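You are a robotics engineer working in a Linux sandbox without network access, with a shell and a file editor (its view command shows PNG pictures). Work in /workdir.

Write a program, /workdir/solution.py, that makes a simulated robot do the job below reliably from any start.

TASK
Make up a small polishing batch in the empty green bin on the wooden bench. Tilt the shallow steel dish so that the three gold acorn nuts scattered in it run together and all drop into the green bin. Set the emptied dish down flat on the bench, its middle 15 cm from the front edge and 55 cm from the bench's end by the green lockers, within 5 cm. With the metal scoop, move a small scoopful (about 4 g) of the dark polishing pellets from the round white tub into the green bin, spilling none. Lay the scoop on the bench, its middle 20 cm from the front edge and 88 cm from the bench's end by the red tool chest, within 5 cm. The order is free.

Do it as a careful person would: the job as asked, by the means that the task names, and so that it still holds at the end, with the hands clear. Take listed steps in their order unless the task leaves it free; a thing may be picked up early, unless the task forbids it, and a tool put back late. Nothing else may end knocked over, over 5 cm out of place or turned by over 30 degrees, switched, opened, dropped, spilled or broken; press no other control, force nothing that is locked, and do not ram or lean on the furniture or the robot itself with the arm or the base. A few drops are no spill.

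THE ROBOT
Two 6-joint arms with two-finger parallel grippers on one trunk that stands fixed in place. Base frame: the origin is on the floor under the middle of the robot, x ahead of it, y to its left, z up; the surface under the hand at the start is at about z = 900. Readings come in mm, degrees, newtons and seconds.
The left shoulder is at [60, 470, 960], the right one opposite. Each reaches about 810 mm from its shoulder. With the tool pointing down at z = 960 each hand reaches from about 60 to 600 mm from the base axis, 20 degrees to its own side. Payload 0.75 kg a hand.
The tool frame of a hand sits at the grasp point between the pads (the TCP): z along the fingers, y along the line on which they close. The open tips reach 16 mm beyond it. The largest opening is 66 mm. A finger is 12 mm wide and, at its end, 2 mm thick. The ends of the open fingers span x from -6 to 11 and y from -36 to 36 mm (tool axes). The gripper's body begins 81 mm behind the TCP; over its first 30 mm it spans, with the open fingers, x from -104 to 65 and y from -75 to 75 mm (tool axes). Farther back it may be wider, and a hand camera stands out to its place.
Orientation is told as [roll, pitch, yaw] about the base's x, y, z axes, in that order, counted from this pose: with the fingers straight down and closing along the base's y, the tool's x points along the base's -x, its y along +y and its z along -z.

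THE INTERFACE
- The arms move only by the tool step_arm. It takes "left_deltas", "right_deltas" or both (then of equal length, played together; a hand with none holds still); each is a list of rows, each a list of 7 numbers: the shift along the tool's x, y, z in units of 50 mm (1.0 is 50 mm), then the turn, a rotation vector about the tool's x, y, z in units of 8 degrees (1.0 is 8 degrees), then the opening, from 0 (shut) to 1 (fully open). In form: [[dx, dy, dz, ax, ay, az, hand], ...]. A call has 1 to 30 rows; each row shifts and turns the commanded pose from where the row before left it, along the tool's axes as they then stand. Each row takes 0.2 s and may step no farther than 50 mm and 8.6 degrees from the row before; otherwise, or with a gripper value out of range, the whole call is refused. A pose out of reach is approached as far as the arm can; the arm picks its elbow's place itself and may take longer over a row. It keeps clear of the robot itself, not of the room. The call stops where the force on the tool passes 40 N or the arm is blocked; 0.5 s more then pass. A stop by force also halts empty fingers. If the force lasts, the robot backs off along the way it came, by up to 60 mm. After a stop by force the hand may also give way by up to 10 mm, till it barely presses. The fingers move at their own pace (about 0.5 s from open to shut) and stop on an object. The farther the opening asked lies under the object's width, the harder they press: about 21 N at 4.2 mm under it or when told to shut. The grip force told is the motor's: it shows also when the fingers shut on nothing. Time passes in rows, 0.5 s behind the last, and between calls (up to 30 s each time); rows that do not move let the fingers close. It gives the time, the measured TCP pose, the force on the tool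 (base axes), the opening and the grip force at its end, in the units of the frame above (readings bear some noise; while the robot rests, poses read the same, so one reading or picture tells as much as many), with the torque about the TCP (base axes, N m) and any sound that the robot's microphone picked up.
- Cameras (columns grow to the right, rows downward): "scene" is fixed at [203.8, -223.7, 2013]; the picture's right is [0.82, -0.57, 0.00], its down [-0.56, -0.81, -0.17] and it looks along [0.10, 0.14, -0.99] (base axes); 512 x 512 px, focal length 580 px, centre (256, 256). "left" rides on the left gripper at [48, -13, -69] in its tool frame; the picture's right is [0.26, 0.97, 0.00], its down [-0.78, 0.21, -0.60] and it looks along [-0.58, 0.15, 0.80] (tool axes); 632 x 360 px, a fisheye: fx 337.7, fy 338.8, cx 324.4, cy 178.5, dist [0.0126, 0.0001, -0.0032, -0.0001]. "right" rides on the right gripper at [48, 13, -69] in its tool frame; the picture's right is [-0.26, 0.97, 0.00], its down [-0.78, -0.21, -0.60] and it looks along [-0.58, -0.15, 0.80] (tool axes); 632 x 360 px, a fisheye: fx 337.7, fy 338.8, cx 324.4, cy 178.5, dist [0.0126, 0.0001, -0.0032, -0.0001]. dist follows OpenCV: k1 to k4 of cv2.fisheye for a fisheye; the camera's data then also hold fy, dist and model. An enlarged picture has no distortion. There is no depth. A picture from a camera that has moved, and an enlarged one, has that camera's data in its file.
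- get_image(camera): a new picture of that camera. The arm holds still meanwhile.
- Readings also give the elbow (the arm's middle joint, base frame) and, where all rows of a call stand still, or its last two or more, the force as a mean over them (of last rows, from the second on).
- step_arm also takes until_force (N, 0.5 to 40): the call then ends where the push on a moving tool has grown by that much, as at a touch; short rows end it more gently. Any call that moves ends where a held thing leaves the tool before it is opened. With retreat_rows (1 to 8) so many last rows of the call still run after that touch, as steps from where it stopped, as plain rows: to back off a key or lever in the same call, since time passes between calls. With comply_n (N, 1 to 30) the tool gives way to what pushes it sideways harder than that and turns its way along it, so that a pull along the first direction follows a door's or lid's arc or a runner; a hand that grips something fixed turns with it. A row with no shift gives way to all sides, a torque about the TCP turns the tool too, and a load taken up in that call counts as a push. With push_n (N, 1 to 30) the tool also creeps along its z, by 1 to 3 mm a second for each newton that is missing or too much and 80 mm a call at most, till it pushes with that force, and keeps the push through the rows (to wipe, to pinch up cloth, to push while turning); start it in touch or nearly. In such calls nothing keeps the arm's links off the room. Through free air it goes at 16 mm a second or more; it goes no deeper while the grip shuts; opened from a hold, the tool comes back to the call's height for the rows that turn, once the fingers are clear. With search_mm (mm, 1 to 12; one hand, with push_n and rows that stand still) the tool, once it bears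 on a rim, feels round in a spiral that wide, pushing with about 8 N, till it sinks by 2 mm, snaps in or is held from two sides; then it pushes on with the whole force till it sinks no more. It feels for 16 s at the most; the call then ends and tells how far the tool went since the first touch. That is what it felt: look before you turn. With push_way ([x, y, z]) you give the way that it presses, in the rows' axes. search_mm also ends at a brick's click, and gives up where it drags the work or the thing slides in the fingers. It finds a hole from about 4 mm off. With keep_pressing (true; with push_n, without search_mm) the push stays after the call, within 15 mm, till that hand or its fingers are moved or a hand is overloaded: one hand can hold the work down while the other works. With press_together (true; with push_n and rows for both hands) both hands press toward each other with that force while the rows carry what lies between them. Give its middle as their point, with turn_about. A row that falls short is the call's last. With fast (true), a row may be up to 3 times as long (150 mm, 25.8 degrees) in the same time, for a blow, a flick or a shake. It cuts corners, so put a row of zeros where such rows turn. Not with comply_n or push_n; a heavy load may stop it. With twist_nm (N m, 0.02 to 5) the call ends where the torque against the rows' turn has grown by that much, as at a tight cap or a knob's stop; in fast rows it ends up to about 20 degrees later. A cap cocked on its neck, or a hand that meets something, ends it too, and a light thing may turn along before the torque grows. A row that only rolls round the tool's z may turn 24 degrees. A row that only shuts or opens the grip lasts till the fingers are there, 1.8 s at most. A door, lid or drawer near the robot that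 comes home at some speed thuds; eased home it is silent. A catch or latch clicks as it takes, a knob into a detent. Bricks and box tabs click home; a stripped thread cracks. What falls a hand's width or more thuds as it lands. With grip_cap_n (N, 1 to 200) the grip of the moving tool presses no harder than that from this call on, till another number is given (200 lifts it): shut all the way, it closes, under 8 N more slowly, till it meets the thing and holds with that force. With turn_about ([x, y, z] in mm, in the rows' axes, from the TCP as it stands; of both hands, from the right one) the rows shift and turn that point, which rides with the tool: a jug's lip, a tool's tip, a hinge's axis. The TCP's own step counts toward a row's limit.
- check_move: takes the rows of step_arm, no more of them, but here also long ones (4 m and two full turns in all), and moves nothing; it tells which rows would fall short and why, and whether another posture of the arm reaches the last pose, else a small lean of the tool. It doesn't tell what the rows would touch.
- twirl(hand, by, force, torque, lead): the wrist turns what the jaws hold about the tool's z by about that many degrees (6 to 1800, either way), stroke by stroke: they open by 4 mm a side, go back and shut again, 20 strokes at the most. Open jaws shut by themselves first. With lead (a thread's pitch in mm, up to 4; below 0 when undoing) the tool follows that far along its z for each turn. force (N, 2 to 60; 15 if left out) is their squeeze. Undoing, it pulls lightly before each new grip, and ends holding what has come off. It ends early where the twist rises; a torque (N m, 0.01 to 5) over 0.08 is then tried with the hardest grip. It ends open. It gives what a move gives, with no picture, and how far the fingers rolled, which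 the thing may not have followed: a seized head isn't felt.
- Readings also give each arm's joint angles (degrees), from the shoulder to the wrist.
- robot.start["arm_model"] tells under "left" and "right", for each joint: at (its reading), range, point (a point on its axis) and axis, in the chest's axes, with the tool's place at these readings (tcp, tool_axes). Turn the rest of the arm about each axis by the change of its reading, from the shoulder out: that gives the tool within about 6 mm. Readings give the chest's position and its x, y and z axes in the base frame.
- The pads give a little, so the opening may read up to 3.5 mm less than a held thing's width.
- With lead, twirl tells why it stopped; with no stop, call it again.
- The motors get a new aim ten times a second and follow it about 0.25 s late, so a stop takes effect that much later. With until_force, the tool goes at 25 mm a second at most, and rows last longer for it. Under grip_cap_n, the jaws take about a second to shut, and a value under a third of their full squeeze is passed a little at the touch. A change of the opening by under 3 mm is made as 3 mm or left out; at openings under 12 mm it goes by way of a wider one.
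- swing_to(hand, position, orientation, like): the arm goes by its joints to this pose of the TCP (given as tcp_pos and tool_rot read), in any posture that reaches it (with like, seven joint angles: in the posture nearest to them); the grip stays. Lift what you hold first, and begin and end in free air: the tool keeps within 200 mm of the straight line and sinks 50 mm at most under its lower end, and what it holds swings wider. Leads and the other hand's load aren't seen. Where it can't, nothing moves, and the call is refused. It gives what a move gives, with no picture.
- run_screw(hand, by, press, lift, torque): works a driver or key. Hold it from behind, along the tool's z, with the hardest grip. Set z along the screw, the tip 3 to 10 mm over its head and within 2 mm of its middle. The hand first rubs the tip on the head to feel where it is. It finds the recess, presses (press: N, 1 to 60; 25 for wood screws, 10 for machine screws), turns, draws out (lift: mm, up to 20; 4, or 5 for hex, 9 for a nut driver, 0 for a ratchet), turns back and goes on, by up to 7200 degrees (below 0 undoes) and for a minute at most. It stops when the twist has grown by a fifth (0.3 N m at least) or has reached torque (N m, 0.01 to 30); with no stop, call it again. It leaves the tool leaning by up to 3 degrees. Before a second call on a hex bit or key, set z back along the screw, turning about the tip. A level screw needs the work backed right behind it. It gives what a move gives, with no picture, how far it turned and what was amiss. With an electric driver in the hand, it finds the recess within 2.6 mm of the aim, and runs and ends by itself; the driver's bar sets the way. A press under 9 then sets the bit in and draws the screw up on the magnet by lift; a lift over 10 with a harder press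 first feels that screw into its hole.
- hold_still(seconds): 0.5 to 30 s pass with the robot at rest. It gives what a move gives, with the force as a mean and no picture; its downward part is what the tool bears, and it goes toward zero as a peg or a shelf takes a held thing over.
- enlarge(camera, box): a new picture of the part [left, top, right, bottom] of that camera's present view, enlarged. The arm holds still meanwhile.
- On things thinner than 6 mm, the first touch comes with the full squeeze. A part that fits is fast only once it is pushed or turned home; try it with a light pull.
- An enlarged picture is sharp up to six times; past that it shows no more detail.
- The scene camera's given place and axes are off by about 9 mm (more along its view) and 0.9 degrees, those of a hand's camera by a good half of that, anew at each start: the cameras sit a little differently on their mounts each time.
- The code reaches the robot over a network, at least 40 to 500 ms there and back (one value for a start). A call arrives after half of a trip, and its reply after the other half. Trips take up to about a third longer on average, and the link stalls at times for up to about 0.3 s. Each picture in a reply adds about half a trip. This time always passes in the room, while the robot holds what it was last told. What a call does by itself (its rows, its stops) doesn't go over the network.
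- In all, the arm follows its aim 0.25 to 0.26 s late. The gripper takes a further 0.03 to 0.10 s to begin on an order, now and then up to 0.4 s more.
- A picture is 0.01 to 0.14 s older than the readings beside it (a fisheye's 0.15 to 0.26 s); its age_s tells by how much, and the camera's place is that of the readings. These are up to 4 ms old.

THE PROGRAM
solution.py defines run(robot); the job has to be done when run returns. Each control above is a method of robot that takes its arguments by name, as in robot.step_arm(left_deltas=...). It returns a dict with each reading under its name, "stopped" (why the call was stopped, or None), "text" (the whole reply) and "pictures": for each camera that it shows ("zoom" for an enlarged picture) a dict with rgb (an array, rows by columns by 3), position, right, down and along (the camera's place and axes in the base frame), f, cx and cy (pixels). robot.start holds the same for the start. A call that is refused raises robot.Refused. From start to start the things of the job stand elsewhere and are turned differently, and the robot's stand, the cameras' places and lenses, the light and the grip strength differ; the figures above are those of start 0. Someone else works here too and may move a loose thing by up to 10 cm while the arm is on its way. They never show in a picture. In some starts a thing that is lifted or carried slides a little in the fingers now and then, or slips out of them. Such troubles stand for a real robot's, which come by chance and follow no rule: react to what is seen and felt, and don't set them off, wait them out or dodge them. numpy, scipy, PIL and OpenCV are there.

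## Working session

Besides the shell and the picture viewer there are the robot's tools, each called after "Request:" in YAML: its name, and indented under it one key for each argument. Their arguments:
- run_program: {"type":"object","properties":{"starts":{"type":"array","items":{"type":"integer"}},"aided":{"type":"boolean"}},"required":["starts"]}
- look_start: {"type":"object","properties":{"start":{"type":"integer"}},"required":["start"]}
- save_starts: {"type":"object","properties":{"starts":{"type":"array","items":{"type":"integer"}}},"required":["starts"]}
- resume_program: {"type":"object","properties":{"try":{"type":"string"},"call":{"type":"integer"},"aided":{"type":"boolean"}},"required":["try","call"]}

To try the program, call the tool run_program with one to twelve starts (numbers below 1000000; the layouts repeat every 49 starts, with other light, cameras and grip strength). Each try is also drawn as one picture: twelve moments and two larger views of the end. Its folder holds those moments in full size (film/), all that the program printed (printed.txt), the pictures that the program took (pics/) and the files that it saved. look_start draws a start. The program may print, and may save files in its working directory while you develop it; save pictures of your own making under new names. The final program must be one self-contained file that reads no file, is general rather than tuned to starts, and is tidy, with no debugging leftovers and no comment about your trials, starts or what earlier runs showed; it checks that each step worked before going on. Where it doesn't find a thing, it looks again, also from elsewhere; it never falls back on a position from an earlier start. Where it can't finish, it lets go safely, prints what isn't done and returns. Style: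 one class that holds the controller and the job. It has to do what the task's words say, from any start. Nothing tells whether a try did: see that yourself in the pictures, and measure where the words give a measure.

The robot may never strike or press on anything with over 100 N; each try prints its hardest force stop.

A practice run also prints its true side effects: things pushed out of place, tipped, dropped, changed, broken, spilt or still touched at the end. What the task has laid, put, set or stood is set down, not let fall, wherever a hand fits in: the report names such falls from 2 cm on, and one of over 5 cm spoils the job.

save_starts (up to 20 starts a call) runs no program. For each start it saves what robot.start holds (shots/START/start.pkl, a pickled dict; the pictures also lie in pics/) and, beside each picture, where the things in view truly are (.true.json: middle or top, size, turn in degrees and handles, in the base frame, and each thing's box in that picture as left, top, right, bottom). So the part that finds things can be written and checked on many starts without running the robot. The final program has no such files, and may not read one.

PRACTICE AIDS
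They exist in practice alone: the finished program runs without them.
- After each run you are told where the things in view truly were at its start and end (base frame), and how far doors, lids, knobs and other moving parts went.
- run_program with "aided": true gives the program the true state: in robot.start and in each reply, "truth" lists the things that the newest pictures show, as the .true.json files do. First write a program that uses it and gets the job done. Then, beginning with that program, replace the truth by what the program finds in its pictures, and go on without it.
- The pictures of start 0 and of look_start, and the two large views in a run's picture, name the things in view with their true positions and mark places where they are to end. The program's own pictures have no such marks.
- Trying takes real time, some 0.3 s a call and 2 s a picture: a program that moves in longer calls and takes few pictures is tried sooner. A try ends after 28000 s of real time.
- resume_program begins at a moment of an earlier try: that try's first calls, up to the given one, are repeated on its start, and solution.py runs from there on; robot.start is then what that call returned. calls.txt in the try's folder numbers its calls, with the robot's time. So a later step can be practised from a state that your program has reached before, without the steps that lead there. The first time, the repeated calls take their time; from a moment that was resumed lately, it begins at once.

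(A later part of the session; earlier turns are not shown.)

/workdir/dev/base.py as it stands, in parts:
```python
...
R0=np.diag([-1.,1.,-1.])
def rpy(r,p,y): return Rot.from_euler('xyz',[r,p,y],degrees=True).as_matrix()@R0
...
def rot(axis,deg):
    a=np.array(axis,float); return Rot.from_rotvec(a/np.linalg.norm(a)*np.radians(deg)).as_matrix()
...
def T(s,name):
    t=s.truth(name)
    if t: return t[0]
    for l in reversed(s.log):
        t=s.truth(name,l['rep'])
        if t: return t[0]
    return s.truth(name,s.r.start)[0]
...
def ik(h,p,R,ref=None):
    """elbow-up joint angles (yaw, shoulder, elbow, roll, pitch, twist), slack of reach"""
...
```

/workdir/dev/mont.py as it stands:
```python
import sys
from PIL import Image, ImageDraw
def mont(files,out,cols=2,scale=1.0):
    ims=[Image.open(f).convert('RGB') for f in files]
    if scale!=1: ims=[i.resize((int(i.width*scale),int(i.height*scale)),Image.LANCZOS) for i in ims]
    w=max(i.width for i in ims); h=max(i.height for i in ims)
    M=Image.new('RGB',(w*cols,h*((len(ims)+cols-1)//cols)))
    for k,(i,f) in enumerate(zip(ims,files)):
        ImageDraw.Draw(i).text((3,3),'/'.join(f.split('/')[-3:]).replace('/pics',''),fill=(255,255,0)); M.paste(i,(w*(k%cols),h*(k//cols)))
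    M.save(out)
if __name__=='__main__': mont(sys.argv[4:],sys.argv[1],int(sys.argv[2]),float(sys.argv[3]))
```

Request:
resume_program:
  try: "011_start0"
  call: 37
  aided: true

```text
start 0: the program ran to its end; ended at 93 s after 6 calls; force stops 0; side effects: spilled 3 ml or g; spilled 3 ml, and the words allow no drop; media scoop is still touched; something was spilt; picture: runs/012_start0/film.png
truly, at the start (base frame, mm): parts dish middle [370.0, 200.0, 912.0], turned 0.0 degrees; finished bin middle [370.0, 30.0, 930.0], turned 90.0 degrees; tarnished acorn nut middle [340.0, 220.0, 919.0], turned 0.0 degrees; tarnished acorn nut middle [370.0, 175.0, 919.0], turned 0.0 degrees; tarnished acorn nut middle [400.0, 220.0, 919.0], turned 0.0 degrees; main bench top top [630.0, -200.0, 900.0], turned -90.0 degrees; flour scoop middle [361.0, -332.0, 921.0], turned 177.0 degrees; tub of tumbling media middle [330.0, -127.0, 940.0], turned 92.0 degrees; idle screw middle [549.0, -350.0, 970.0], turned to 0.0 degrees (shut 0.0, open 180.0); carburettor top middle [600.0, -350.0, 1025.0], turned -90.0 degrees; new spark plug middle [590.0, 460.0, 944.0], turned 0.0 degrees; used spark plug middle [590.0, 420.0, 944.0], turned 0.0 degrees; horn fuse middle [600.0, -514.0, 937.0], turned -90.0 degrees; choke knob middle [628.0, -388.0, 998.0], slid to -0.0 (shut 0.0, open 15.0); sooty spark plug middle [590.0, 380.0, 944.0], turned 0.0 degrees; lamp fuse middle [600.0, -560.0, 937.0], turned -90.0 degrees
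truly, at the end (base frame, mm): parts dish middle [370.0, 200.0, 912.0], turned 0.0 degrees; finished bin middle [370.0, 30.0, 930.0], turned 90.0 degrees; tarnished acorn nut middle [340.0, 220.0, 919.0], turned 0.0 degrees; tarnished acorn nut middle [370.0, 175.0, 919.0], turned 0.0 degrees; tarnished acorn nut middle [400.0, 220.0, 919.0], turned 0.0 degrees; main bench top top [630.0, -200.0, 900.0], turned -90.0 degrees; flour scoop middle [244.0, -454.0, 1093.0], turned -172.0 degrees; tub of tumbling media middle [342.0, -113.0, 940.0], turned 93.0 degrees; new spark plug middle [590.0, 460.0, 944.0], turned 0.0 degrees; used spark plug middle [590.0, 420.0, 944.0], turned 0.0 degrees; sooty spark plug middle [590.0, 380.0, 944.0], turned 0.0 degrees; idle screw middle [549.0, -350.0, 970.0], turned to 0.0 degrees (shut 0.0, open 180.0); bearing drawer middle [390.0, -444.0, 767.0], slid to 0.0 (shut 0.0, open 304.0); spark plug rack middle [590.0, 400.0, 912.0], turned -90.0 degrees; relay drawer middle [390.0, 533.0, 767.0], slid to 0.0 (shut 0.0, open 304.0); carburettor top middle [600.0, -350.0, 1025.0], turned -90.0 degrees
truly, parts that move: idle screw turns from 0 (shut) to 180 (open) degrees: 0 at the start, 0 to 0 on the way, 0 at the end; choke knob slides from 0 (shut) to 15 (open) mm: -0 at the start, -0 to -0 on the way, -0 at the end; bearing drawer slides from 0 (shut) to 304 (open) mm: 0 at the start, 0 to 0 on the way, 0 at the end; relay drawer slides from 0 (shut) to 304 (open) mm: 0 at the start, 0 to 0 on the way, 0 at the end; fuse drawer slides from 0 (shut) to 304 (open) mm: 0 at the start, 0 to 0 on the way, 0 at the end
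 right t 81.0 at [ 288.  -359.8 1054.3] [  0.9 -49.3  24.6] err [-0.6  1.5  3.3] [ 0.7 -0.   0.3] F [8.  5.9 3.3] T [0.05, -0.34, 0.02] w 12.5 20.3 q [25.9, -51.6, 0.0, 143.2, -0.1, 39.1, 0.9]  []
 right t 87.1 at [ 319.8 -371.7 1020.5] [ 65.1  25.  -31.2] err [-0.4 -2.1  3.8] [ 0.1 -0.6  0. ] F [1.4 2.3 3.5] T [-0.4, 0.02, -0.27] w 12.5 20.7 q [-20.9, -18.7, 0.0, 142.3, 70.6, 78.4, -4.7]  []
width: 12.5
right_grip_force: 20.7
right_joint angles: [-20.9, -18.7, 0.0, 142.3, 70.6, 78.4, -4.7]
right_elbow: [23.0, -456.0, 1263.0]
right joints allow a turn about the tool's z of: [180.0, -170.0]
chest position: [-0.0, -0.0, 960.0]
chest axes: [[1.0, 0.0, 0.0], [0.0, 1.0, 0.0], [0.0, 0.0, 1.0]]
 right t 92.2 at [ 209.3 -461.5 1110.1] [  0.8 -24.1   4.9] err [ 1.4 -0.8 -0.2] [ 0.7 -0.   0.2] F [6.4 1.8 3.7] T [-0.1, -0.32, -0.11] w 12.5 21.1 q [-1.0, -54.7, 0.0, 123.1, 3.1, 87.8, -5.5]  []
['parts dish', 'finished bin', 'tarnished acorn nut', 'tarnished acorn nut', 'tarnished acorn nut', 'main bench top', 'flour scoop', 'tub of tumbling media', 'new spark plug', 'used spark plug', 'sooty spark plug', 'idle screw', 'bearing drawer', 'spark plug rack', 'relay drawer', 'carburettor top']
```

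```bash
cd /workdir; D=$(ls -d runs/*/ | tail -1); P=${D}pics; python3 dev/mont.py dev/m.png 2 0.8 $(ls $P/*zoom.png)
```

```text
(no output)
```

View /workdir/dev/m.png

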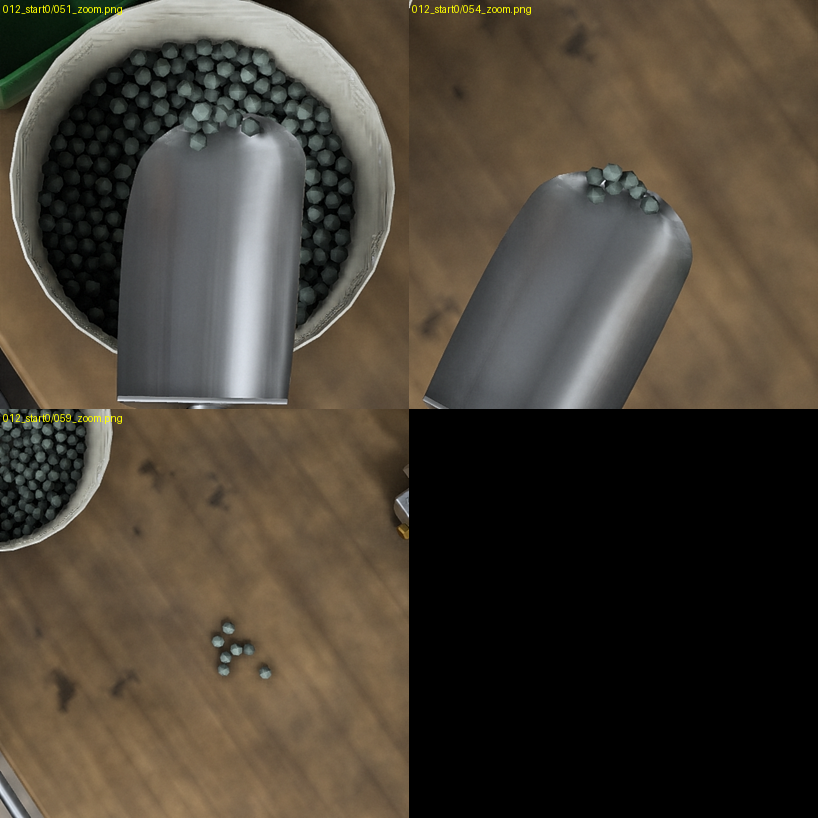

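```bash
cd /workdir/dev; cat > lag.py <<'E'
from base import *
import re,sys
np.set_printoptions(precision=2)
for f in sys.argv[1:]:
    prev={}
    print(f)
    for l in open(f):
        m=re.match(r'(\w*) (left|right) t (\S+) at \[(.*?)\] \[(.*?)\] err \[(.*?)\] \[(.*?)\].* q \[(.*?)\]',l)
        if not m: continue
        h=m[2]; p,e,ep,er=[np.array(m[i].split(),float) for i in(4,5,6,7)]
        R=rpy(*e); Q=Rot.from_rotvec(np.radians(er)).as_matrix().T@R
        q=ik(h,p,R)[0]; qc=ik(h,p-ep,Q)[0]
        if h in prev: print(h[0],'move',np.round(qc-prev[h]).astype(int),'lag',q-qc)
        prev[h]=qc
E
python3 lag.py ../runs/005_start0/printed.txt ../runs/009_start0/printed.txt
```

```text
../runs/005_start0/printed.txt
r move [0 0 0 0 0 0] lag [0. 0. 0. 0. 0. 0.]
r move [0 0 0 0 0 0] lag [0. 0. 0. 0. 0. 0.]
r move [ 30   4  17   0 -22  30] lag [ 0.06 -0.17 -0.74 -0.25  0.48  0.17]
r move [0 0 0 0 0 0] lag [ 0.26  0.06 -0.8  -0.29  0.45  0.27]
r move [-21   6   4   0 -10 -21] lag [ 0.41 -0.46 -0.4  -0.29  0.4   0.37]
r move [ -13    0    2   20    0 -108] lag [ 0.18 -0.53  0.46 -0.27 -0.25  0.28]
r move [-15   4  14  23   2 -27] lag [ 0.3  -0.54 -0.67 -0.49 -0.2   0.34]
r move [ 51  -3 -33 -43  14  98] lag [ 0.02 -0.39  0.7  -0.08 -0.62  0.32]
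r move [ 18  19 -18   0  -1  18] lag [-0.03  0.09  0.49 -0.48 -0.32  0.16]
r move [0 0 0 0 0 0] lag [ 0.02  0.36  0.25 -0.46 -0.21  0.21]
r move [0 0 0 0 0 0] lag [ 0.03  0.34  0.25 -0.46 -0.2   0.22]
r move [-50 -31  14   0  17  10] lag [ 0.69  0.73  0.67 -0.09 -0.4   0.56]
l move [-30  -5  22  44 -11 -79] lag [ 0.26 -0.26 -0.47 -0.41 -0.59  0.12]
l move [ -2 -17 -29 -44  41 107] lag [ 0.41 -0.64  0.78 -0.   -0.44 -0.19]
../runs/009_start0/printed.txt
r move [0 0 0 0 0 0] lag [-0.06 -0.24 -0.31 -0.78  0.39  0.3 ]
r move [  0 -15 -18  26  19 -37] lag [ 0.38  0.78  0.74 -0.54  0.14  0.42]
r move [  2  32 -53  43  49 -70] lag [ 0.13 -0.06  0.42 -0.49 -0.22 -0.05]
r move [  0  -1  11   0 -10   0] lag [ 0.25  1.07 -0.6  -0.5   0.66  0.05]
r move [ 0  2  2  0 -4  0] lag [ 0.19 -0.48 -0.1  -0.52  0.43  0.02]
r move [ 0 -1  4  0 -8  0] lag [ 0.15  0.82 -0.42 -0.57  0.81  0.01]
r move [  0  -2   5   0 -10   0] lag [ 0.12  1.49 -0.41 -0.5   0.83  0.11]
r move [  0  -5   8   0 -11   0] lag [ 0.15  1.43 -0.27 -0.62  0.54  0.09]
r move [  0  -9  12   0 -15   0] lag [ 0.16  1.33 -0.18 -0.47  0.4  -0.01]
r move [  0  -8  12   0 -17   0] lag [ 0.15  1.24 -0.4  -0.47  0.78 -0.12]
r move [  0  -8  11   0 -13   0] lag [ 0.38  1.03 -0.1  -2.45  0.46  2.06]
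l move [-15 -38  33 -19  22  24] lag [ 0.79  1.46 -1.1  -0.22  0.04  0.32]
r move [  5  23 -19  10  -3 -12] lag [-0.31 -0.28  0.87 -1.19  0.04  0.82]
r move [  0   4 -16  -8  27   8] lag [ 0.07 -0.17  0.85 -1.04 -0.32  0.51]
r move [  0   6 -13  -1  16   1] lag [ 0.04 -0.31  0.79 -0.69 -0.14  0.26]
r move [  0   9 -15  -1  16   1] lag [ 0.09 -0.16  0.76 -0.69 -0.31  0.12]
r move [  0  20 -37  -1  32   0] lag [ 0.03 -0.4   1.36 -0.42 -0.5  -0.08]
r move [  5 -36  57  -8 -55  17] lag [-0.03  1.86 -0.39 -0.23  0.93 -0.16]
r move [ -73  -18   27   55   16 -100] lag [ 0.36 -0.37  0.26 -0.88 -0.04  0.48]
```

```bash
cd /workdir/dev; cat > lay.py <<'E'
import json,numpy as np
def layouts(n=49):
    out=[]
    for s in range(n):
        t=json.load(open(f'/workdir/shots/{s}/pics/000_scene.true.json'))['things']; d={}
        for x in t: d.setdefault(x['name'],x)
        out.append(dict(dish=d['parts dish'],bin=d['finished bin'],tub=d['tub of tumbling media'],scoop=d['flour scoop'],things=t))
    return out
E
cat > s1.py <<'E'
from base import *
from lay import *
L=layouts()
bins=[(470,-20),(493,34),(454,-27),(299,91),(320,-28),(470,80),(420,30)]
lo=np.array([-175,-104,2,-175,12,-175]); hi=np.array([175,70,178,175,126,175])
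body=np.array([[x,y,z] for x in(-104,65) for y in((-25,25) if x<0 else (-30,30)) for z in(-81,-125)]+[[x,y,z] for x in(-30,45) for y in(-75,75) for z in(-81,-111)]+[[x,y,-200] for x in(-45,45) for y in(-40,40)],float)
res=[]
for wall,Gp,Rw in [('left',np.array([0,74,26.]),np.eye(3))]:
  for beta in(-40,-20,0,20,30,40):
   for flip in (0,180):
    Rt=Rw@rot([0,1,0],-beta)@rot([0,0,1],flip)@R0
    for gam in(-45,-25,0,25,45):
      o=rot([0,0,1],gam)@[0,-1,0]; lip=np.array([60*np.sign(gam),-75,25.]); ax=np.cross([0,0,1],o)
      for psi in range(-180,180,15):
        worst=1e9; low=1e9; ok=True; jm=1e9
        for b in bins:
          for th in (40,55,70,85,100,115,130):
            D=rot([0,0,1],psi)@rot(ax,th)
            p=np.array([*b,965])+D@(Gp-lip); R=D@Rt
            q,sl=ik('left',p,R); worst=min(worst,sl); jm=min(jm,(q-lo).min(),(hi-q).min()); low=min(low,(p+body@R.T)[:,2].min())
        if worst>-25 and jm>0 and low>920: res.append((round(worst),round(low),round(jm),wall,beta,flip,gam,psi,round(np.degrees(np.arctan2(*(rot([0,0,1],psi)@o)[1::-1])))))
res.sort(reverse=True)
for r in res[:45]: print(r)
E
python3 s1.py
```

```text
(48, 931, 13, 'left', -40, 180, 0, 135, 45)
(45, 931, 18, 'left', 40, 0, 0, -60, -150)
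(36, 931, 2, 'left', -40, 180, 0, 150, 60)
(30, 931, 5, 'left', 40, 0, 0, -75, -165)
(28, 931, 11, 'left', 40, 0, 0, -45, -135)
(16, 922, 15, 'left', 30, 0, 0, -60, -150)
(9, 973, 3, 'left', 40, 180, 25, -75, -140)
(9, 966, 8, 'left', 40, 0, 25, -75, -140)
(9, 931, 3, 'left', -40, 180, 0, 120, 30)
(7, 922, 19, 'left', 30, 0, 0, -75, -165)
(-3, 966, 10, 'left', -40, 180, -25, 165, 50)
(-8, 922, 1, 'left', 30, 0, 0, -90, -180)
(-11, 966, 10, 'left', 40, 0, 25, -90, -155)
```

```bash
cd /workdir; ls; ls dev runs; cat dev/base.py
```

```text
dev
pics
runs
shots
solution.py
start0
dev:
base.py
dig.py
e1.py
e2.py
e3.py
e4.py
e5.py
e6.py
e7.py
hands.png
lag.py
lay.py
m.png
m2.png
m3.png
mont.py
s1.py
sheet0.png
sheet1.png
sheet2.png
sheet3.png
sheet4.png
tab.py
tab2.py
viz.py

runs:
002_start1
005_start0
006_start0
007_start0
008_start0
009_start0
010_start0
011_start0
012_start0
import numpy as np, cv2, pickle
from scipy.spatial.transform import Rotation as Rot
np.set_printoptions(precision=1, suppress=True, linewidth=200)
R0=np.diag([-1.,1.,-1.])
def rpy(r,p,y): return Rot.from_euler('xyz',[r,p,y],degrees=True).as_matrix()@R0
def to_rpy(R): return Rot.from_matrix(R@R0).as_euler('xyz',degrees=True)
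def rot(axis,deg):
    a=np.array(axis,float); return Rot.from_rotvec(a/np.linalg.norm(a)*np.radians(deg)).as_matrix()
def rotvec(R): return np.degrees(Rot.from_matrix(R).as_rotvec())
class Base:
    def __init__(s,robot):
        s.r=robot; s.last=robot.start; s.log=[]; s.n=0
        s.cmd={h:s.pose(h) for h in('left','right')}
        s.open={h:min(1,s.last[h+'_width']/66) if s.last[h+'_grip_force']<3 else 0. for h in('left','right')}
    def pose(s,h): return np.array(s.last[h+'_tcp_pos'],float), rpy(*s.last[h+'_tool_rot'])
    def truth(s,name,rep=None):
        rep=rep or s.last
        t=rep.get('truth') or []
        if isinstance(t,dict): t=t['things']
        return [x for x in t if x['name']==name]
    def rows(s,h,way,step=30,turn=6):
        p,R=s.cmd[h]; out=[]
        for q,Q in way:
            q=np.array(q,float); rv=rotvec(R.T@Q)
            n=int(max(1,np.ceil(np.linalg.norm(q-p)/step),np.ceil(np.linalg.norm(rv)/turn)))
            d=(q-p)/n; dR=Rot.from_rotvec(np.radians(rv/n)).as_matrix()
            for i in range(n):
                out.append([*(R.T@d/50),*(rv/n/8),s.open[h]]); R=R@dR; p=p+d
        return [[float(v) for v in r] for r in out],(p,R)
    def go(s,h,way,step=30,turn=6,say=True,**kw):
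        rows,end=s.rows(h,way,step,turn)
        for i in range(0,len(rows),30):
            s.last=s.r.step_arm(**{h+'_deltas':rows[i:i+30]},**kw)
            if s.last['stopped']: break
        s.cmd[h]=end
        if say: s.say(h)
        p,R=s.pose(h)
        if s.last['stopped'] or np.linalg.norm(p-end[0])>20 or np.linalg.norm(rotvec(R.T@end[1]))>5:
            print('REBASE',s.last['stopped'],p-end[0],rotvec(R.T@end[1]),[l for l in s.last['text'].split('\n') if not l.startswith(('left_','right_','chest','clock'))]); s.cmd[h]=s.pose(h)
        return s.last
    def say(s,h,tag=''):
        p,R=s.pose(h); q,Q=s.cmd[h]; L=s.last
        print(tag,h,'t',L['clock'],'at',p,np.array(L[h+'_tool_rot']),'err',p-q,rotvec(R@Q.T),'F',np.array(L[h+'_contact_force']),'T',L[h+'_torque'],'w',L[h+'_width'],L[h+'_grip_force'],'q',L[h+'_joint angles'],L['stopped'] or '',list(L.get('pictures',{})))
    def grip(s,h,o,**kw):
        s.open[h]=o
        s.last=s.r.step_arm(**{h+'_deltas':[[0,0,0,0,0,0,o]]*3},**kw); s.say(h,'grip'); return s.last
    def pic(s,cam,tag=''):
        rep=s.r.get_image(camera=cam); p=rep['pictures'][cam]; s.keep(tag,cam,p,rep); return p
    def zoom(s,cam,box,tag=''):
        rep=s.r.enlarge(camera=cam,box=[int(v) for v in box]); p=rep['pictures']['zoom']; s.keep(tag,'zoom_'+cam,p,rep); return p
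    def keep(s,tag,cam,p,rep):
        s.log.append(dict(tag=tag,cam=cam,pic=p,rep={k:v for k,v in rep.items() if k!='pictures'},last={k:v for k,v in s.last.items() if k!='pictures'}))
    def save(s): pickle.dump(s.log,open('log.pkl','wb'))
    def zoom_at(s,P,half,tag=''):
        c=s.r.start['pictures'].get('scene') if 'scene' in s.r.start.get('pictures',{}) else None
        if c is None:
            if not hasattr(s,'_sc'): s._sc=s.pic('scene')
            c=s._sc
        d=np.array(P,float)-c['position']; z=d@c['along']; u=c['cx']+c['f']*(d@c['right'])/z; v=c['cy']+c['f']*(d@c['down'])/z; k=half*c['f']/z
        u=np.clip(u,k,511-k); v=np.clip(v,k,511-k)
        return s.zoom('scene',[u-k,v-k,u+k,v+k],tag)
def T(s,name):
    t=s.truth(name)
    if t: return t[0]
    for l in reversed(s.log):
        t=s.truth(name,l['rep'])
        if t: return t[0]
    return s.truth(name,s.r.start)[0]
def brief(t): return {k:t[k] for k in('centre','yaw','tilt','handles') if k in t}
def ik(h,p,R,ref=None):
    """elbow-up joint angles (yaw, shoulder, elbow, roll, pitch, twist), slack of reach"""
    sg=1 if h=='right' else -1
    w=np.array(p,float)-200*R[:,2]-[60,-470*sg,960]
    yaw=np.arctan2(w[1],w[0]); r=np.hypot(w[0],w[1]); d=np.linalg.norm(w); a,b=305.9,300.
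    slack=a+b-d; d=min(d,a+b-1e-3)
    up=np.arctan2(r,w[2])-np.arccos((a*a+d*d-b*b)/(2*a*d)); fo=np.arctan2(r,w[2])+np.arccos((b*b+d*d-a*a)/(2*b*d))
    F=rot([0,0,1],np.degrees(yaw))@rot([0,1,0],np.degrees(fo))
    M=F.T@R
    q5=np.arccos(np.clip(M[2,2],-1,1)); q4=np.arctan2(M[1,2],M[0,2]); q6=np.arctan2(M[2,1],-M[2,0])
    q1=np.degrees(up)-11.3
    return np.array([sg*np.degrees(yaw),q1,np.degrees(fo)-q1,sg*np.degrees(q4),np.degrees(q5),sg*np.degrees(q6)]),slack
```

```bash
cd /workdir; cat dev/dig.py dev/e7.py dev/viz.py dev/lay.py dev/s1.py dev/mont.py
```

```text
class Dig(Base):
    G=np.array([-37,0,21.]); HEEL=np.array([108,0,0.]); al=49
    def tool(s,tip,hd,pitch,roll=0):
        S=rot([0,0,1],hd)@rot([0,1,0],pitch)@rot([1,0,0],roll)
        return np.array(tip,float)+S@(s.G-s.HEEL), S@rpy(0,-s.al,0)
    def tip(s):
        sc=T(s,'flour scoop'); c=np.array(sc['centre']); v=c-sc['handles'][0]; pi=np.degrees(np.arctan2(-v[2],np.hypot(*v[:2])))-3.5
        S=rot([0,0,1],np.degrees(np.arctan2(v[1],v[0])))@rot([0,1,0],pi)
        return c+S@(s.HEEL-[0,0,20.5]),round(pi),sc['tilt']
    def trial(s,name,parts,dump=True):
        h='right'
        c=np.array(T(s,'tub of tumbling media')['centre'],float); c[2]=0
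        hd=np.degrees(np.arctan2(c[1]+470,c[0]-60)); S=rot([0,0,1],hd); off=np.zeros(3)
        def at(a,z,pitch,v=0,roll=0): return s.tool(c+S@[a,v,z]+off,hd,pitch,roll)
        f=parts[0][0][0]
        s.go(h,[at(f[0]+20,995,*f[2:]),at(f[0],945,*f[2:])],say=False)
        t=s.tip(); e=t[0]-(c+S@[f[0],f[3] if len(f)>3 else 0,945]); off[:2]=-e[:2]; off[2]=-e[2]*.7; print('==',name,'err',e,t[1:])
        for way,step,turn in parts:
            s.go(h,[at(*w) for w in way],step=step,turn=turn,say=False)
            t=s.tip(); c2=np.array(T(s,'tub of tumbling media')['centre']); c2[2]=0
            print('  ',way[-1],'true',S.T@(t[0]-c2),t[1:],'tub',S.T@(c2-c),'F',s.last['right_contact_force'],s.last['right_width'])
        s.go(h,[at(30,1010,0)],step=10,turn=4,say=False)
        s.zoom_at(c+S@[-10,0,1000],90,name)
        if dump:
            s.go(h,[at(0,1005,25),at(0,995,35,0,95),at(0,995,35,0,95),at(0,995,35,0,95),at(0,1005,30)],say=False)
            s.go(h,[at(0,1010,0)],say=False); s.zoom_at(c+S@[-10,0,1000],90,name+' dumped')
def run(robot):
    s=Dig(robot); s.open['right']=0; h='right'
    s.go(h,[s.tool([380,-110,1030],52,0),s.tool([420,-300,1030],25,0)]); s.zoom_at([400,-310,1030],90)
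    s.go(h,[s.tool([420,-300,960],25,25),s.tool([420,-300,935],25,35,95),s.tool([420,-300,935],25,35,95),s.tool([420,-300,935],25,35,95)])
    print(s.last['text'][-300:])
    s.go(h,[s.tool([420,-300,1000],25,25),s.tool([330,-450,1030],5,25)]); s.zoom_at([400,-310,900],150); print([t['name'] for t in s.log[-1]['rep']['truth']])
import numpy as np, cv2, pickle
from scipy.spatial.transform import Rotation as Rot
np.set_printoptions(precision=1, suppress=True, linewidth=200)
def proj(c,P):
    d=np.asarray(P,float)-c['position']; x=d@c['right']; y=d@c['down']; z=d@c['along']
    if c.get('model')=='fisheye':
        r=np.hypot(x,y)+1e-9; t=np.arctan2(r,z); k=c['dist']; td=t*(1+k[0]*t**2+k[1]*t**4+k[2]*t**6+k[3]*t**8)
        return np.stack([c['cx']+c['f']*td*x/r,c['cy']+c['fy']*td*y/r],-1)
    z=np.maximum(z,1e-3)
    return np.stack([c['cx']+c['f']*x/z,c['cy']+c['f']*y/z],-1)
def rect(c,sx,sy,yaw,z,n=20):
    t=np.linspace(-.5,.5,n); o=np.ones(n)*.5
    p=np.concatenate([np.c_[t,-o],np.c_[o,t],np.c_[-t,o],np.c_[-o,-t]])*[sx,sy]; a=np.radians(yaw)
    p=p@np.array([[np.cos(a),np.sin(a)],[-np.sin(a),np.cos(a)]])+np.array(c[:2]); return np.c_[p,np.full(len(p),z)]
def circ(c,r,z):
    t=np.linspace(0,2*np.pi,80); return np.c_[c[0]+r*np.cos(t),c[1]+r*np.sin(t),np.full(80,z)]
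def draw(im,c,P,col):
    cv2.polylines(im,[np.round(np.clip(proj(c,P),-5000,5000)*8).astype(np.int32)],True,col,1,cv2.LINE_AA,3)
def overlay(c,things):
    im=c['rgb'].copy()
    for t in things:
        if t['name'] in('parts dish','finished bin'): draw(im,c,rect(t['centre'],*t['size'][:2],t['yaw'],t['foot_top_z'][1]),(255,0,255))
        if t['name']=='flour scoop': draw(im,c,rect(t['centre'],*t['size'][:2],t['yaw'],930),(255,0,255))
        if t['name'].startswith('tub'): draw(im,c,circ(t['centre'],84,980),(255,0,255))
    return im
def tile(ims,cols,out,scale=1):
    if scale!=1: ims=[cv2.resize(i,None,fx=scale,fy=scale,interpolation=cv2.INTER_AREA) for i in ims]
    h=max(i.shape[0] for i in ims); w=max(i.shape[1] for i in ims)
    M=np.zeros((h*((len(ims)+cols-1)//cols),w*cols,3),np.uint8)
    for k,i in enumerate(ims):
        if i.ndim==2: i=np.dstack([i]*3)
        M[h*(k//cols):h*(k//cols)+i.shape[0],w*(k%cols):w*(k%cols)+i.shape[1]]=i
    cv2.imwrite(out,M[...,::-1])
import json,numpy as np
def layouts(n=49):
    out=[]
    for s in range(n):
        t=json.load(open(f'/workdir/shots/{s}/pics/000_scene.true.json'))['things']; d={}
        for x in t: d.setdefault(x['name'],x)
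        out.append(dict(dish=d['parts dish'],bin=d['finished bin'],tub=d['tub of tumbling media'],scoop=d['flour scoop'],things=t))
    return out
from base import *
from lay import *
L=layouts()
bins=[(470,-20),(493,34),(454,-27),(299,91),(320,-28),(470,80),(420,30)]
lo=np.array([-175,-104,2,-175,12,-175]); hi=np.array([175,70,178,175,126,175])
body=np.array([[x,y,z] for x in(-104,65) for y in((-25,25) if x<0 else (-30,30)) for z in(-81,-125)]+[[x,y,z] for x in(-30,45) for y in(-75,75) for z in(-81,-111)]+[[x,y,-200] for x in(-45,45) for y in(-40,40)],float)
res=[]
for wall,Gp,Rw in [('left',np.array([0,74,26.]),np.eye(3))]:
  for beta in(-40,-20,0,20,30,40):
   for flip in (0,180):
    Rt=Rw@rot([0,1,0],-beta)@rot([0,0,1],flip)@R0
    for gam in(-45,-25,0,25,45):
      o=rot([0,0,1],gam)@[0,-1,0]; lip=np.array([60*np.sign(gam),-75,25.]); ax=np.cross([0,0,1],o)
      for psi in range(-180,180,15):
        worst=1e9; low=1e9; ok=True; jm=1e9
        for b in bins:
          for th in (40,55,70,85,100,115,130):
            D=rot([0,0,1],psi)@rot(ax,th)
            p=np.array([*b,965])+D@(Gp-lip); R=D@Rt
            q,sl=ik('left',p,R); worst=min(worst,sl); jm=min(jm,(q-lo).min(),(hi-q).min()); low=min(low,(p+body@R.T)[:,2].min())
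        if worst>-25 and jm>0 and low>920: res.append((round(worst),round(low),round(jm),wall,beta,flip,gam,psi,round(np.degrees(np.arctan2(*(rot([0,0,1],psi)@o)[1::-1])))))
res.sort(reverse=True)
for r in res[:45]: print(r)
import sys
from PIL import Image, ImageDraw
def mont(files,out,cols=2,scale=1.0):
    ims=[Image.open(f).convert('RGB') for f in files]
    if scale!=1: ims=[i.resize((int(i.width*scale),int(i.height*scale)),Image.LANCZOS) for i in ims]
    w=max(i.width for i in ims); h=max(i.height for i in ims)
    M=Image.new('RGB',(w*cols,h*((len(ims)+cols-1)//cols)))
    for k,(i,f) in enumerate(zip(ims,files)):
        ImageDraw.Draw(i).text((3,3),'/'.join(f.split('/')[-3:]).replace('/pics',''),fill=(255,255,0)); M.paste(i,(w*(k%cols),h*(k//cols)))
    M.save(out)
if __name__=='__main__': mont(sys.argv[4:],sys.argv[1],int(sys.argv[2]),float(sys.argv[3]))
```

View /workdir/start0/pics/000_scene.png

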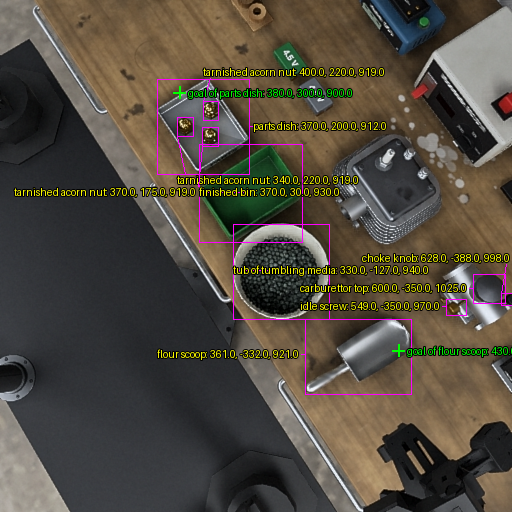

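```bash
cd /workdir/dev; cat > tab3.py <<'E'
from lay import *
import pickle
L=layouts()
for i,l in enumerate(L):
    d,b,t,s=l['dish'],l['bin'],l['tub'],l['scoop']
    print(i,'dish',d['centre'][:2],'bin',b['centre'][:2],b['yaw'],'tub',t['centre'][:2],'scoop',s['centre'][:2],s['yaw'])
st=pickle.load(open('../shots/0/start.pkl','rb'))
print(st['arm_model'])
print([ (t['name'],t['centre'] if 'centre' in t else t.get('top'),t.get('size')) for t in L[0]['things']])
E
python3 tab3.py; cat lag.py
```

```text
0 dish [370.0, 200.0] bin [370.0, 30.0] 90.0 tub [330.0, -127.0] scoop [361.0, -332.0] 177.0
1 dish [470.0, 150.0] bin [452.0, 5.0] -89.0 tub [483.0, -163.0] scoop [481.0, -399.0] -105.0
2 dish [470.0, 250.0] bin [418.0, 83.0] -77.0 tub [456.0, -106.0] scoop [511.0, -379.0] -41.0
3 dish [370.0, 200.0] bin [322.0, 41.0] 95.0 tub [329.0, -144.0] scoop [372.0, -387.0] -49.0
4 dish [370.0, 200.0] bin [389.0, 54.0] -91.0 tub [339.0, -138.0] scoop [333.0, -329.0] -16.0
5 dish [420.0, 250.0] bin [402.0, 68.0] 93.0 tub [400.0, -109.0] scoop [419.0, -359.0] -96.0
6 dish [470.0, 250.0] bin [470.0, 80.0] 90.0 tub [479.0, -96.0] scoop [532.0, -316.0] 179.0
7 dish [420.0, 200.0] bin [420.0, 30.0] 90.0 tub [349.0, -127.0] scoop [374.0, -342.0] -141.0
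8 dish [420.0, 200.0] bin [392.0, 42.0] 102.0 tub [431.0, -141.0] scoop [417.0, -442.0] 121.0
9 dish [470.0, 200.0] bin [430.0, 33.0] -82.0 tub [448.0, -153.0] scoop [521.0, -349.0] -32.0
10 dish [420.0, 250.0] bin [426.0, 103.0] -90.0 tub [400.0, -97.0] scoop [380.0, -378.0] -41.0
11 dish [370.0, 150.0] bin [320.0, -28.0] -85.0 tub [325.0, -194.0] scoop [361.0, -457.0] 138.0
12 dish [470.0, 150.0] bin [470.0, -20.0] 90.0 tub [470.0, -190.0] scoop [427.0, -387.0] -1.0
13 dish [370.0, 200.0] bin [380.0, 48.0] -95.0 tub [380.0, -126.0] scoop [342.0, -434.0] 29.0
14 dish [470.0, 150.0] bin [454.0, -27.0] 84.0 tub [428.0, -210.0] scoop [544.0, -456.0] -55.0
15 dish [470.0, 200.0] bin [454.0, 50.0] 92.0 tub [484.0, -127.0] scoop [411.0, -445.0] -79.0
16 dish [470.0, 150.0] bin [429.0, -19.0] 95.0 tub [470.0, -190.0] scoop [573.0, -457.0] 86.0
17 dish [370.0, 150.0] bin [370.0, -20.0] 90.0 tub [382.0, -182.0] scoop [398.0, -365.0] 155.0
18 dish [470.0, 250.0] bin [470.0, 80.0] 90.0 tub [417.0, -77.0] scoop [434.0, -311.0] 23.0
19 dish [420.0, 150.0] bin [442.0, -15.0] -94.0 tub [404.0, -179.0] scoop [484.0, -428.0] 101.0
20 dish [470.0, 200.0] bin [493.0, 34.0] -94.0 tub [431.0, -145.0] scoop [420.0, -412.0] -125.0
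21 dish [370.0, 200.0] bin [370.0, 30.0] 90.0 tub [297.0, -134.0] scoop [410.0, -384.0] -27.0
22 dish [420.0, 150.0] bin [415.0, 1.0] -91.0 tub [376.0, -187.0] scoop [444.0, -502.0] -141.0
23 dish [420.0, 200.0] bin [420.0, 30.0] 90.0 tub [358.0, -150.0] scoop [378.0, -437.0] -111.0
24 dish [420.0, 200.0] bin [381.0, 39.0] 94.0 tub [430.0, -153.0] scoop [400.0, -432.0] -174.0
25 dish [420.0, 200.0] bin [420.0, 30.0] 90.0 tub [433.0, -139.0] scoop [431.0, -416.0] -120.0
26 dish [420.0, 200.0] bin [407.0, 39.0] -82.0 tub [429.0, -151.0] scoop [439.0, -405.0] -37.0
27 dish [370.0, 250.0] bin [399.0, 91.0] 94.0 tub [307.0, -92.0] scoop [419.0, -347.0] -62.0
28 dish [370.0, 250.0] bin [299.0, 91.0] -96.0 tub [376.0, -79.0] scoop [318.0, -357.0] 54.0
29 dish [370.0, 250.0] bin [370.0, 80.0] 90.0 tub [370.0, -77.0] scoop [304.0, -340.0] -60.0
30 dish [470.0, 150.0] bin [460.0, 4.0] 88.0 tub [458.0, -190.0] scoop [488.0, -485.0] 68.0
31 dish [420.0, 200.0] bin [420.0, 30.0] 90.0 tub [341.0, -142.0] scoop [439.0, -360.0] -100.0
32 dish [370.0, 200.0] bin [370.0, 30.0] 90.0 tub [390.0, -144.0] scoop [390.0, -374.0] 5.0
33 dish [470.0, 200.0] bin [470.0, 30.0] 90.0 tub [475.0, -123.0] scoop [456.0, -397.0] 99.0
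34 dish [470.0, 200.0] bin [471.0, 19.0] 88.0 tub [470.0, -140.0] scoop [442.0, -418.0] -99.0
35 dish [370.0, 150.0] bin [370.0, -20.0] 90.0 tub [381.0, -198.0] scoop [367.0, -387.0] 156.0
36 dish [470.0, 200.0] bin [456.0, 23.0] 88.0 tub [485.0, -145.0] scoop [447.0, -404.0] -26.0
37 dish [420.0, 150.0] bin [420.0, -20.0] 90.0 tub [379.0, -190.0] scoop [454.0, -492.0] -142.0
38 dish [370.0, 150.0] bin [370.0, -20.0] 90.0 tub [370.0, -190.0] scoop [450.0, -475.0] 112.0
39 dish [420.0, 250.0] bin [420.0, 80.0] 90.0 tub [420.0, -90.0] scoop [437.0, -280.0] -154.0
40 dish [470.0, 200.0] bin [483.0, 35.0] -77.0 tub [475.0, -151.0] scoop [455.0, -414.0] -93.0
41 dish [370.0, 250.0] bin [346.0, 80.0] 103.0 tub [363.0, -100.0] scoop [391.0, -410.0] 152.0
42 dish [470.0, 200.0] bin [397.0, 17.0] 93.0 tub [470.0, -140.0] scoop [437.0, -400.0] 145.0
43 dish [420.0, 250.0] bin [420.0, 80.0] 90.0 tub [413.0, -83.0] scoop [465.0, -355.0] 150.0
44 dish [420.0, 200.0] bin [438.0, 28.0] -84.0 tub [420.0, -140.0] scoop [453.0, -432.0] 56.0
45 dish [370.0, 150.0] bin [392.0, -39.0] 85.0 tub [337.0, -200.0] scoop [330.0, -471.0] 58.0
46 dish [420.0, 200.0] bin [407.0, 22.0] 109.0 tub [413.0, -158.0] scoop [418.0, -383.0] -138.0
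47 dish [420.0, 150.0] bin [420.0, -20.0] 90.0 tub [372.0, -183.0] scoop [332.0, -429.0] 101.0
48 dish [470.0, 250.0] bin [470.0, 80.0] 90.0 tub [405.0, -88.0] scoop [438.0, -337.0] 41.0
{'left': {'at': [-0.11, -19.2, 0.0, 90.82, 0.1, 108.9, -0.2], 'range': [[-175.0, 175.0], [-104.0, 70.0], [0.0, 0.0], [2.0, 178.0], [-175.0, 175.0], [-105.0, 126.0], [-175.0, 175.0]], 'point': [[60.0, 470.0, -48.0], [60.0, 470.0, 0.0], [60.0, 470.0, 0.0], [17.6, 469.9, 302.9], [207.4, 470.3, 366.0], [302.3, 470.5, 397.5], [301.3, 470.3, 292.8]], 'axis': [[0.0, 0.0, -1.0], [-0.0019, 1.0, 0.0], [0.0, 0.0, 0.0], [-0.0019, 1.0, 0.0], [-0.949, -0.0018, -0.3153], [-0.0014, 1.0, -0.0016], [0.0091, 0.0016, 1.0]], 'slides': [False, False, False, False, False, False, False], 'tcp': [300.5, 470.1, 197.8], 'tool_axes': [[-1.0, 0.0013, 0.0083], [0.0013, 1.0, -0.0016], [-0.0083, -0.0016, -1.0]]}, 'right': {'at': [-0.08, -19.24, 0.0, 90.71, -0.12, 108.87, -0.22], 'range': [[-175.0, 175.0], [-104.0, 70.0], [0.0, 0.0], [2.0, 178.0], [-175.0, 175.0], [-105.0, 126.0], [-175.0, 175.0]], 'point': [[60.0, -470.0, -48.1], [60.0, -470.0, 0.0], [60.0, -470.0, 0.0], [17.4, -469.9, 302.9], [207.0, -470.2, 366.4], [301.8, -470.3, 398.2], [301.2, -470.5, 293.4]], 'axis': [[0.0, 0.0, 1.0], [0.0013, 1.0, 0.0], [0.0, 0.0, 0.0], [0.0013, 1.0, 0.0], [0.9482, -0.0012, 0.3177], [0.002, 1.0, -0.002], [-0.006, -0.002, -1.0]], 'slides': [False, False, False, False, False, False, False], 'tcp': [300.7, -470.7, 198.4], 'tool_axes': [[-1.0, -0.001, 0.0052], [-0.001, 1.0, -0.002], [-0.0052, -0.002, -1.0]]}}
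[('parts dish', [370.0, 200.0, 912.0], [120.0, 150.0, 25.0]), ('finished bin', [370.0, 30.0, 930.0], [110.0, 160.0, 60.0]), ('tarnished acorn nut', [340.0, 220.0, 919.0], [34.0, 29.0, 31.0]), ('tarnished acorn nut', [370.0, 175.0, 919.0], [34.0, 29.0, 31.0]), ('tarnished acorn nut', [400.0, 220.0, 919.0], [34.0, 29.0, 31.0]), ('main bench top', [630.0, -200.0, 900.0], [2040.0, 740.0]), ('flour scoop', [361.0, -332.0, 921.0], [219.0, 75.0, 41.0]), ('tub of tumbling media', [330.0, -127.0, 940.0], [170.0, 166.0, 80.0]), ('idle screw', [549.0, -350.0, 970.0], None), ('carburettor top', [600.0, -350.0, 1025.0], [48.0, 48.0, 20.0]), ('new spark plug', [590.0, 460.0, 944.0], [23.0, 20.0, 72.0]), ('used spark plug', [590.0, 420.0, 944.0], [23.0, 20.0, 72.0]), ('horn fuse', [600.0, -514.0, 937.0], [9.0, 29.0, 36.0]), ('choke knob', [628.0, -388.0, 998.0], None), ('sooty spark plug', [590.0, 380.0, 944.0], [23.0, 20.0, 72.0]), ('lamp fuse', [600.0, -560.0, 937.0], [9.0, 29.0, 36.0])]
from base import *
import re,sys
np.set_printoptions(precision=2)
for f in sys.argv[1:]:
    prev={}
    print(f)
    for l in open(f):
        m=re.match(r'(\w*) (left|right) t (\S+) at \[(.*?)\] \[(.*?)\] err \[(.*?)\] \[(.*?)\].* q \[(.*?)\]',l)
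        if not m: continue
        h=m[2]; p,e,ep,er=[np.array(m[i].split(),float) for i in(4,5,6,7)]
        R=rpy(*e); Q=Rot.from_rotvec(np.radians(er)).as_matrix().T@R
        q=ik(h,p,R)[0]; qc=ik(h,p-ep,Q)[0]
        if h in prev: print(h[0],'move',np.round(qc-prev[h]).astype(int),'lag',q-qc)
        prev[h]=qc
```

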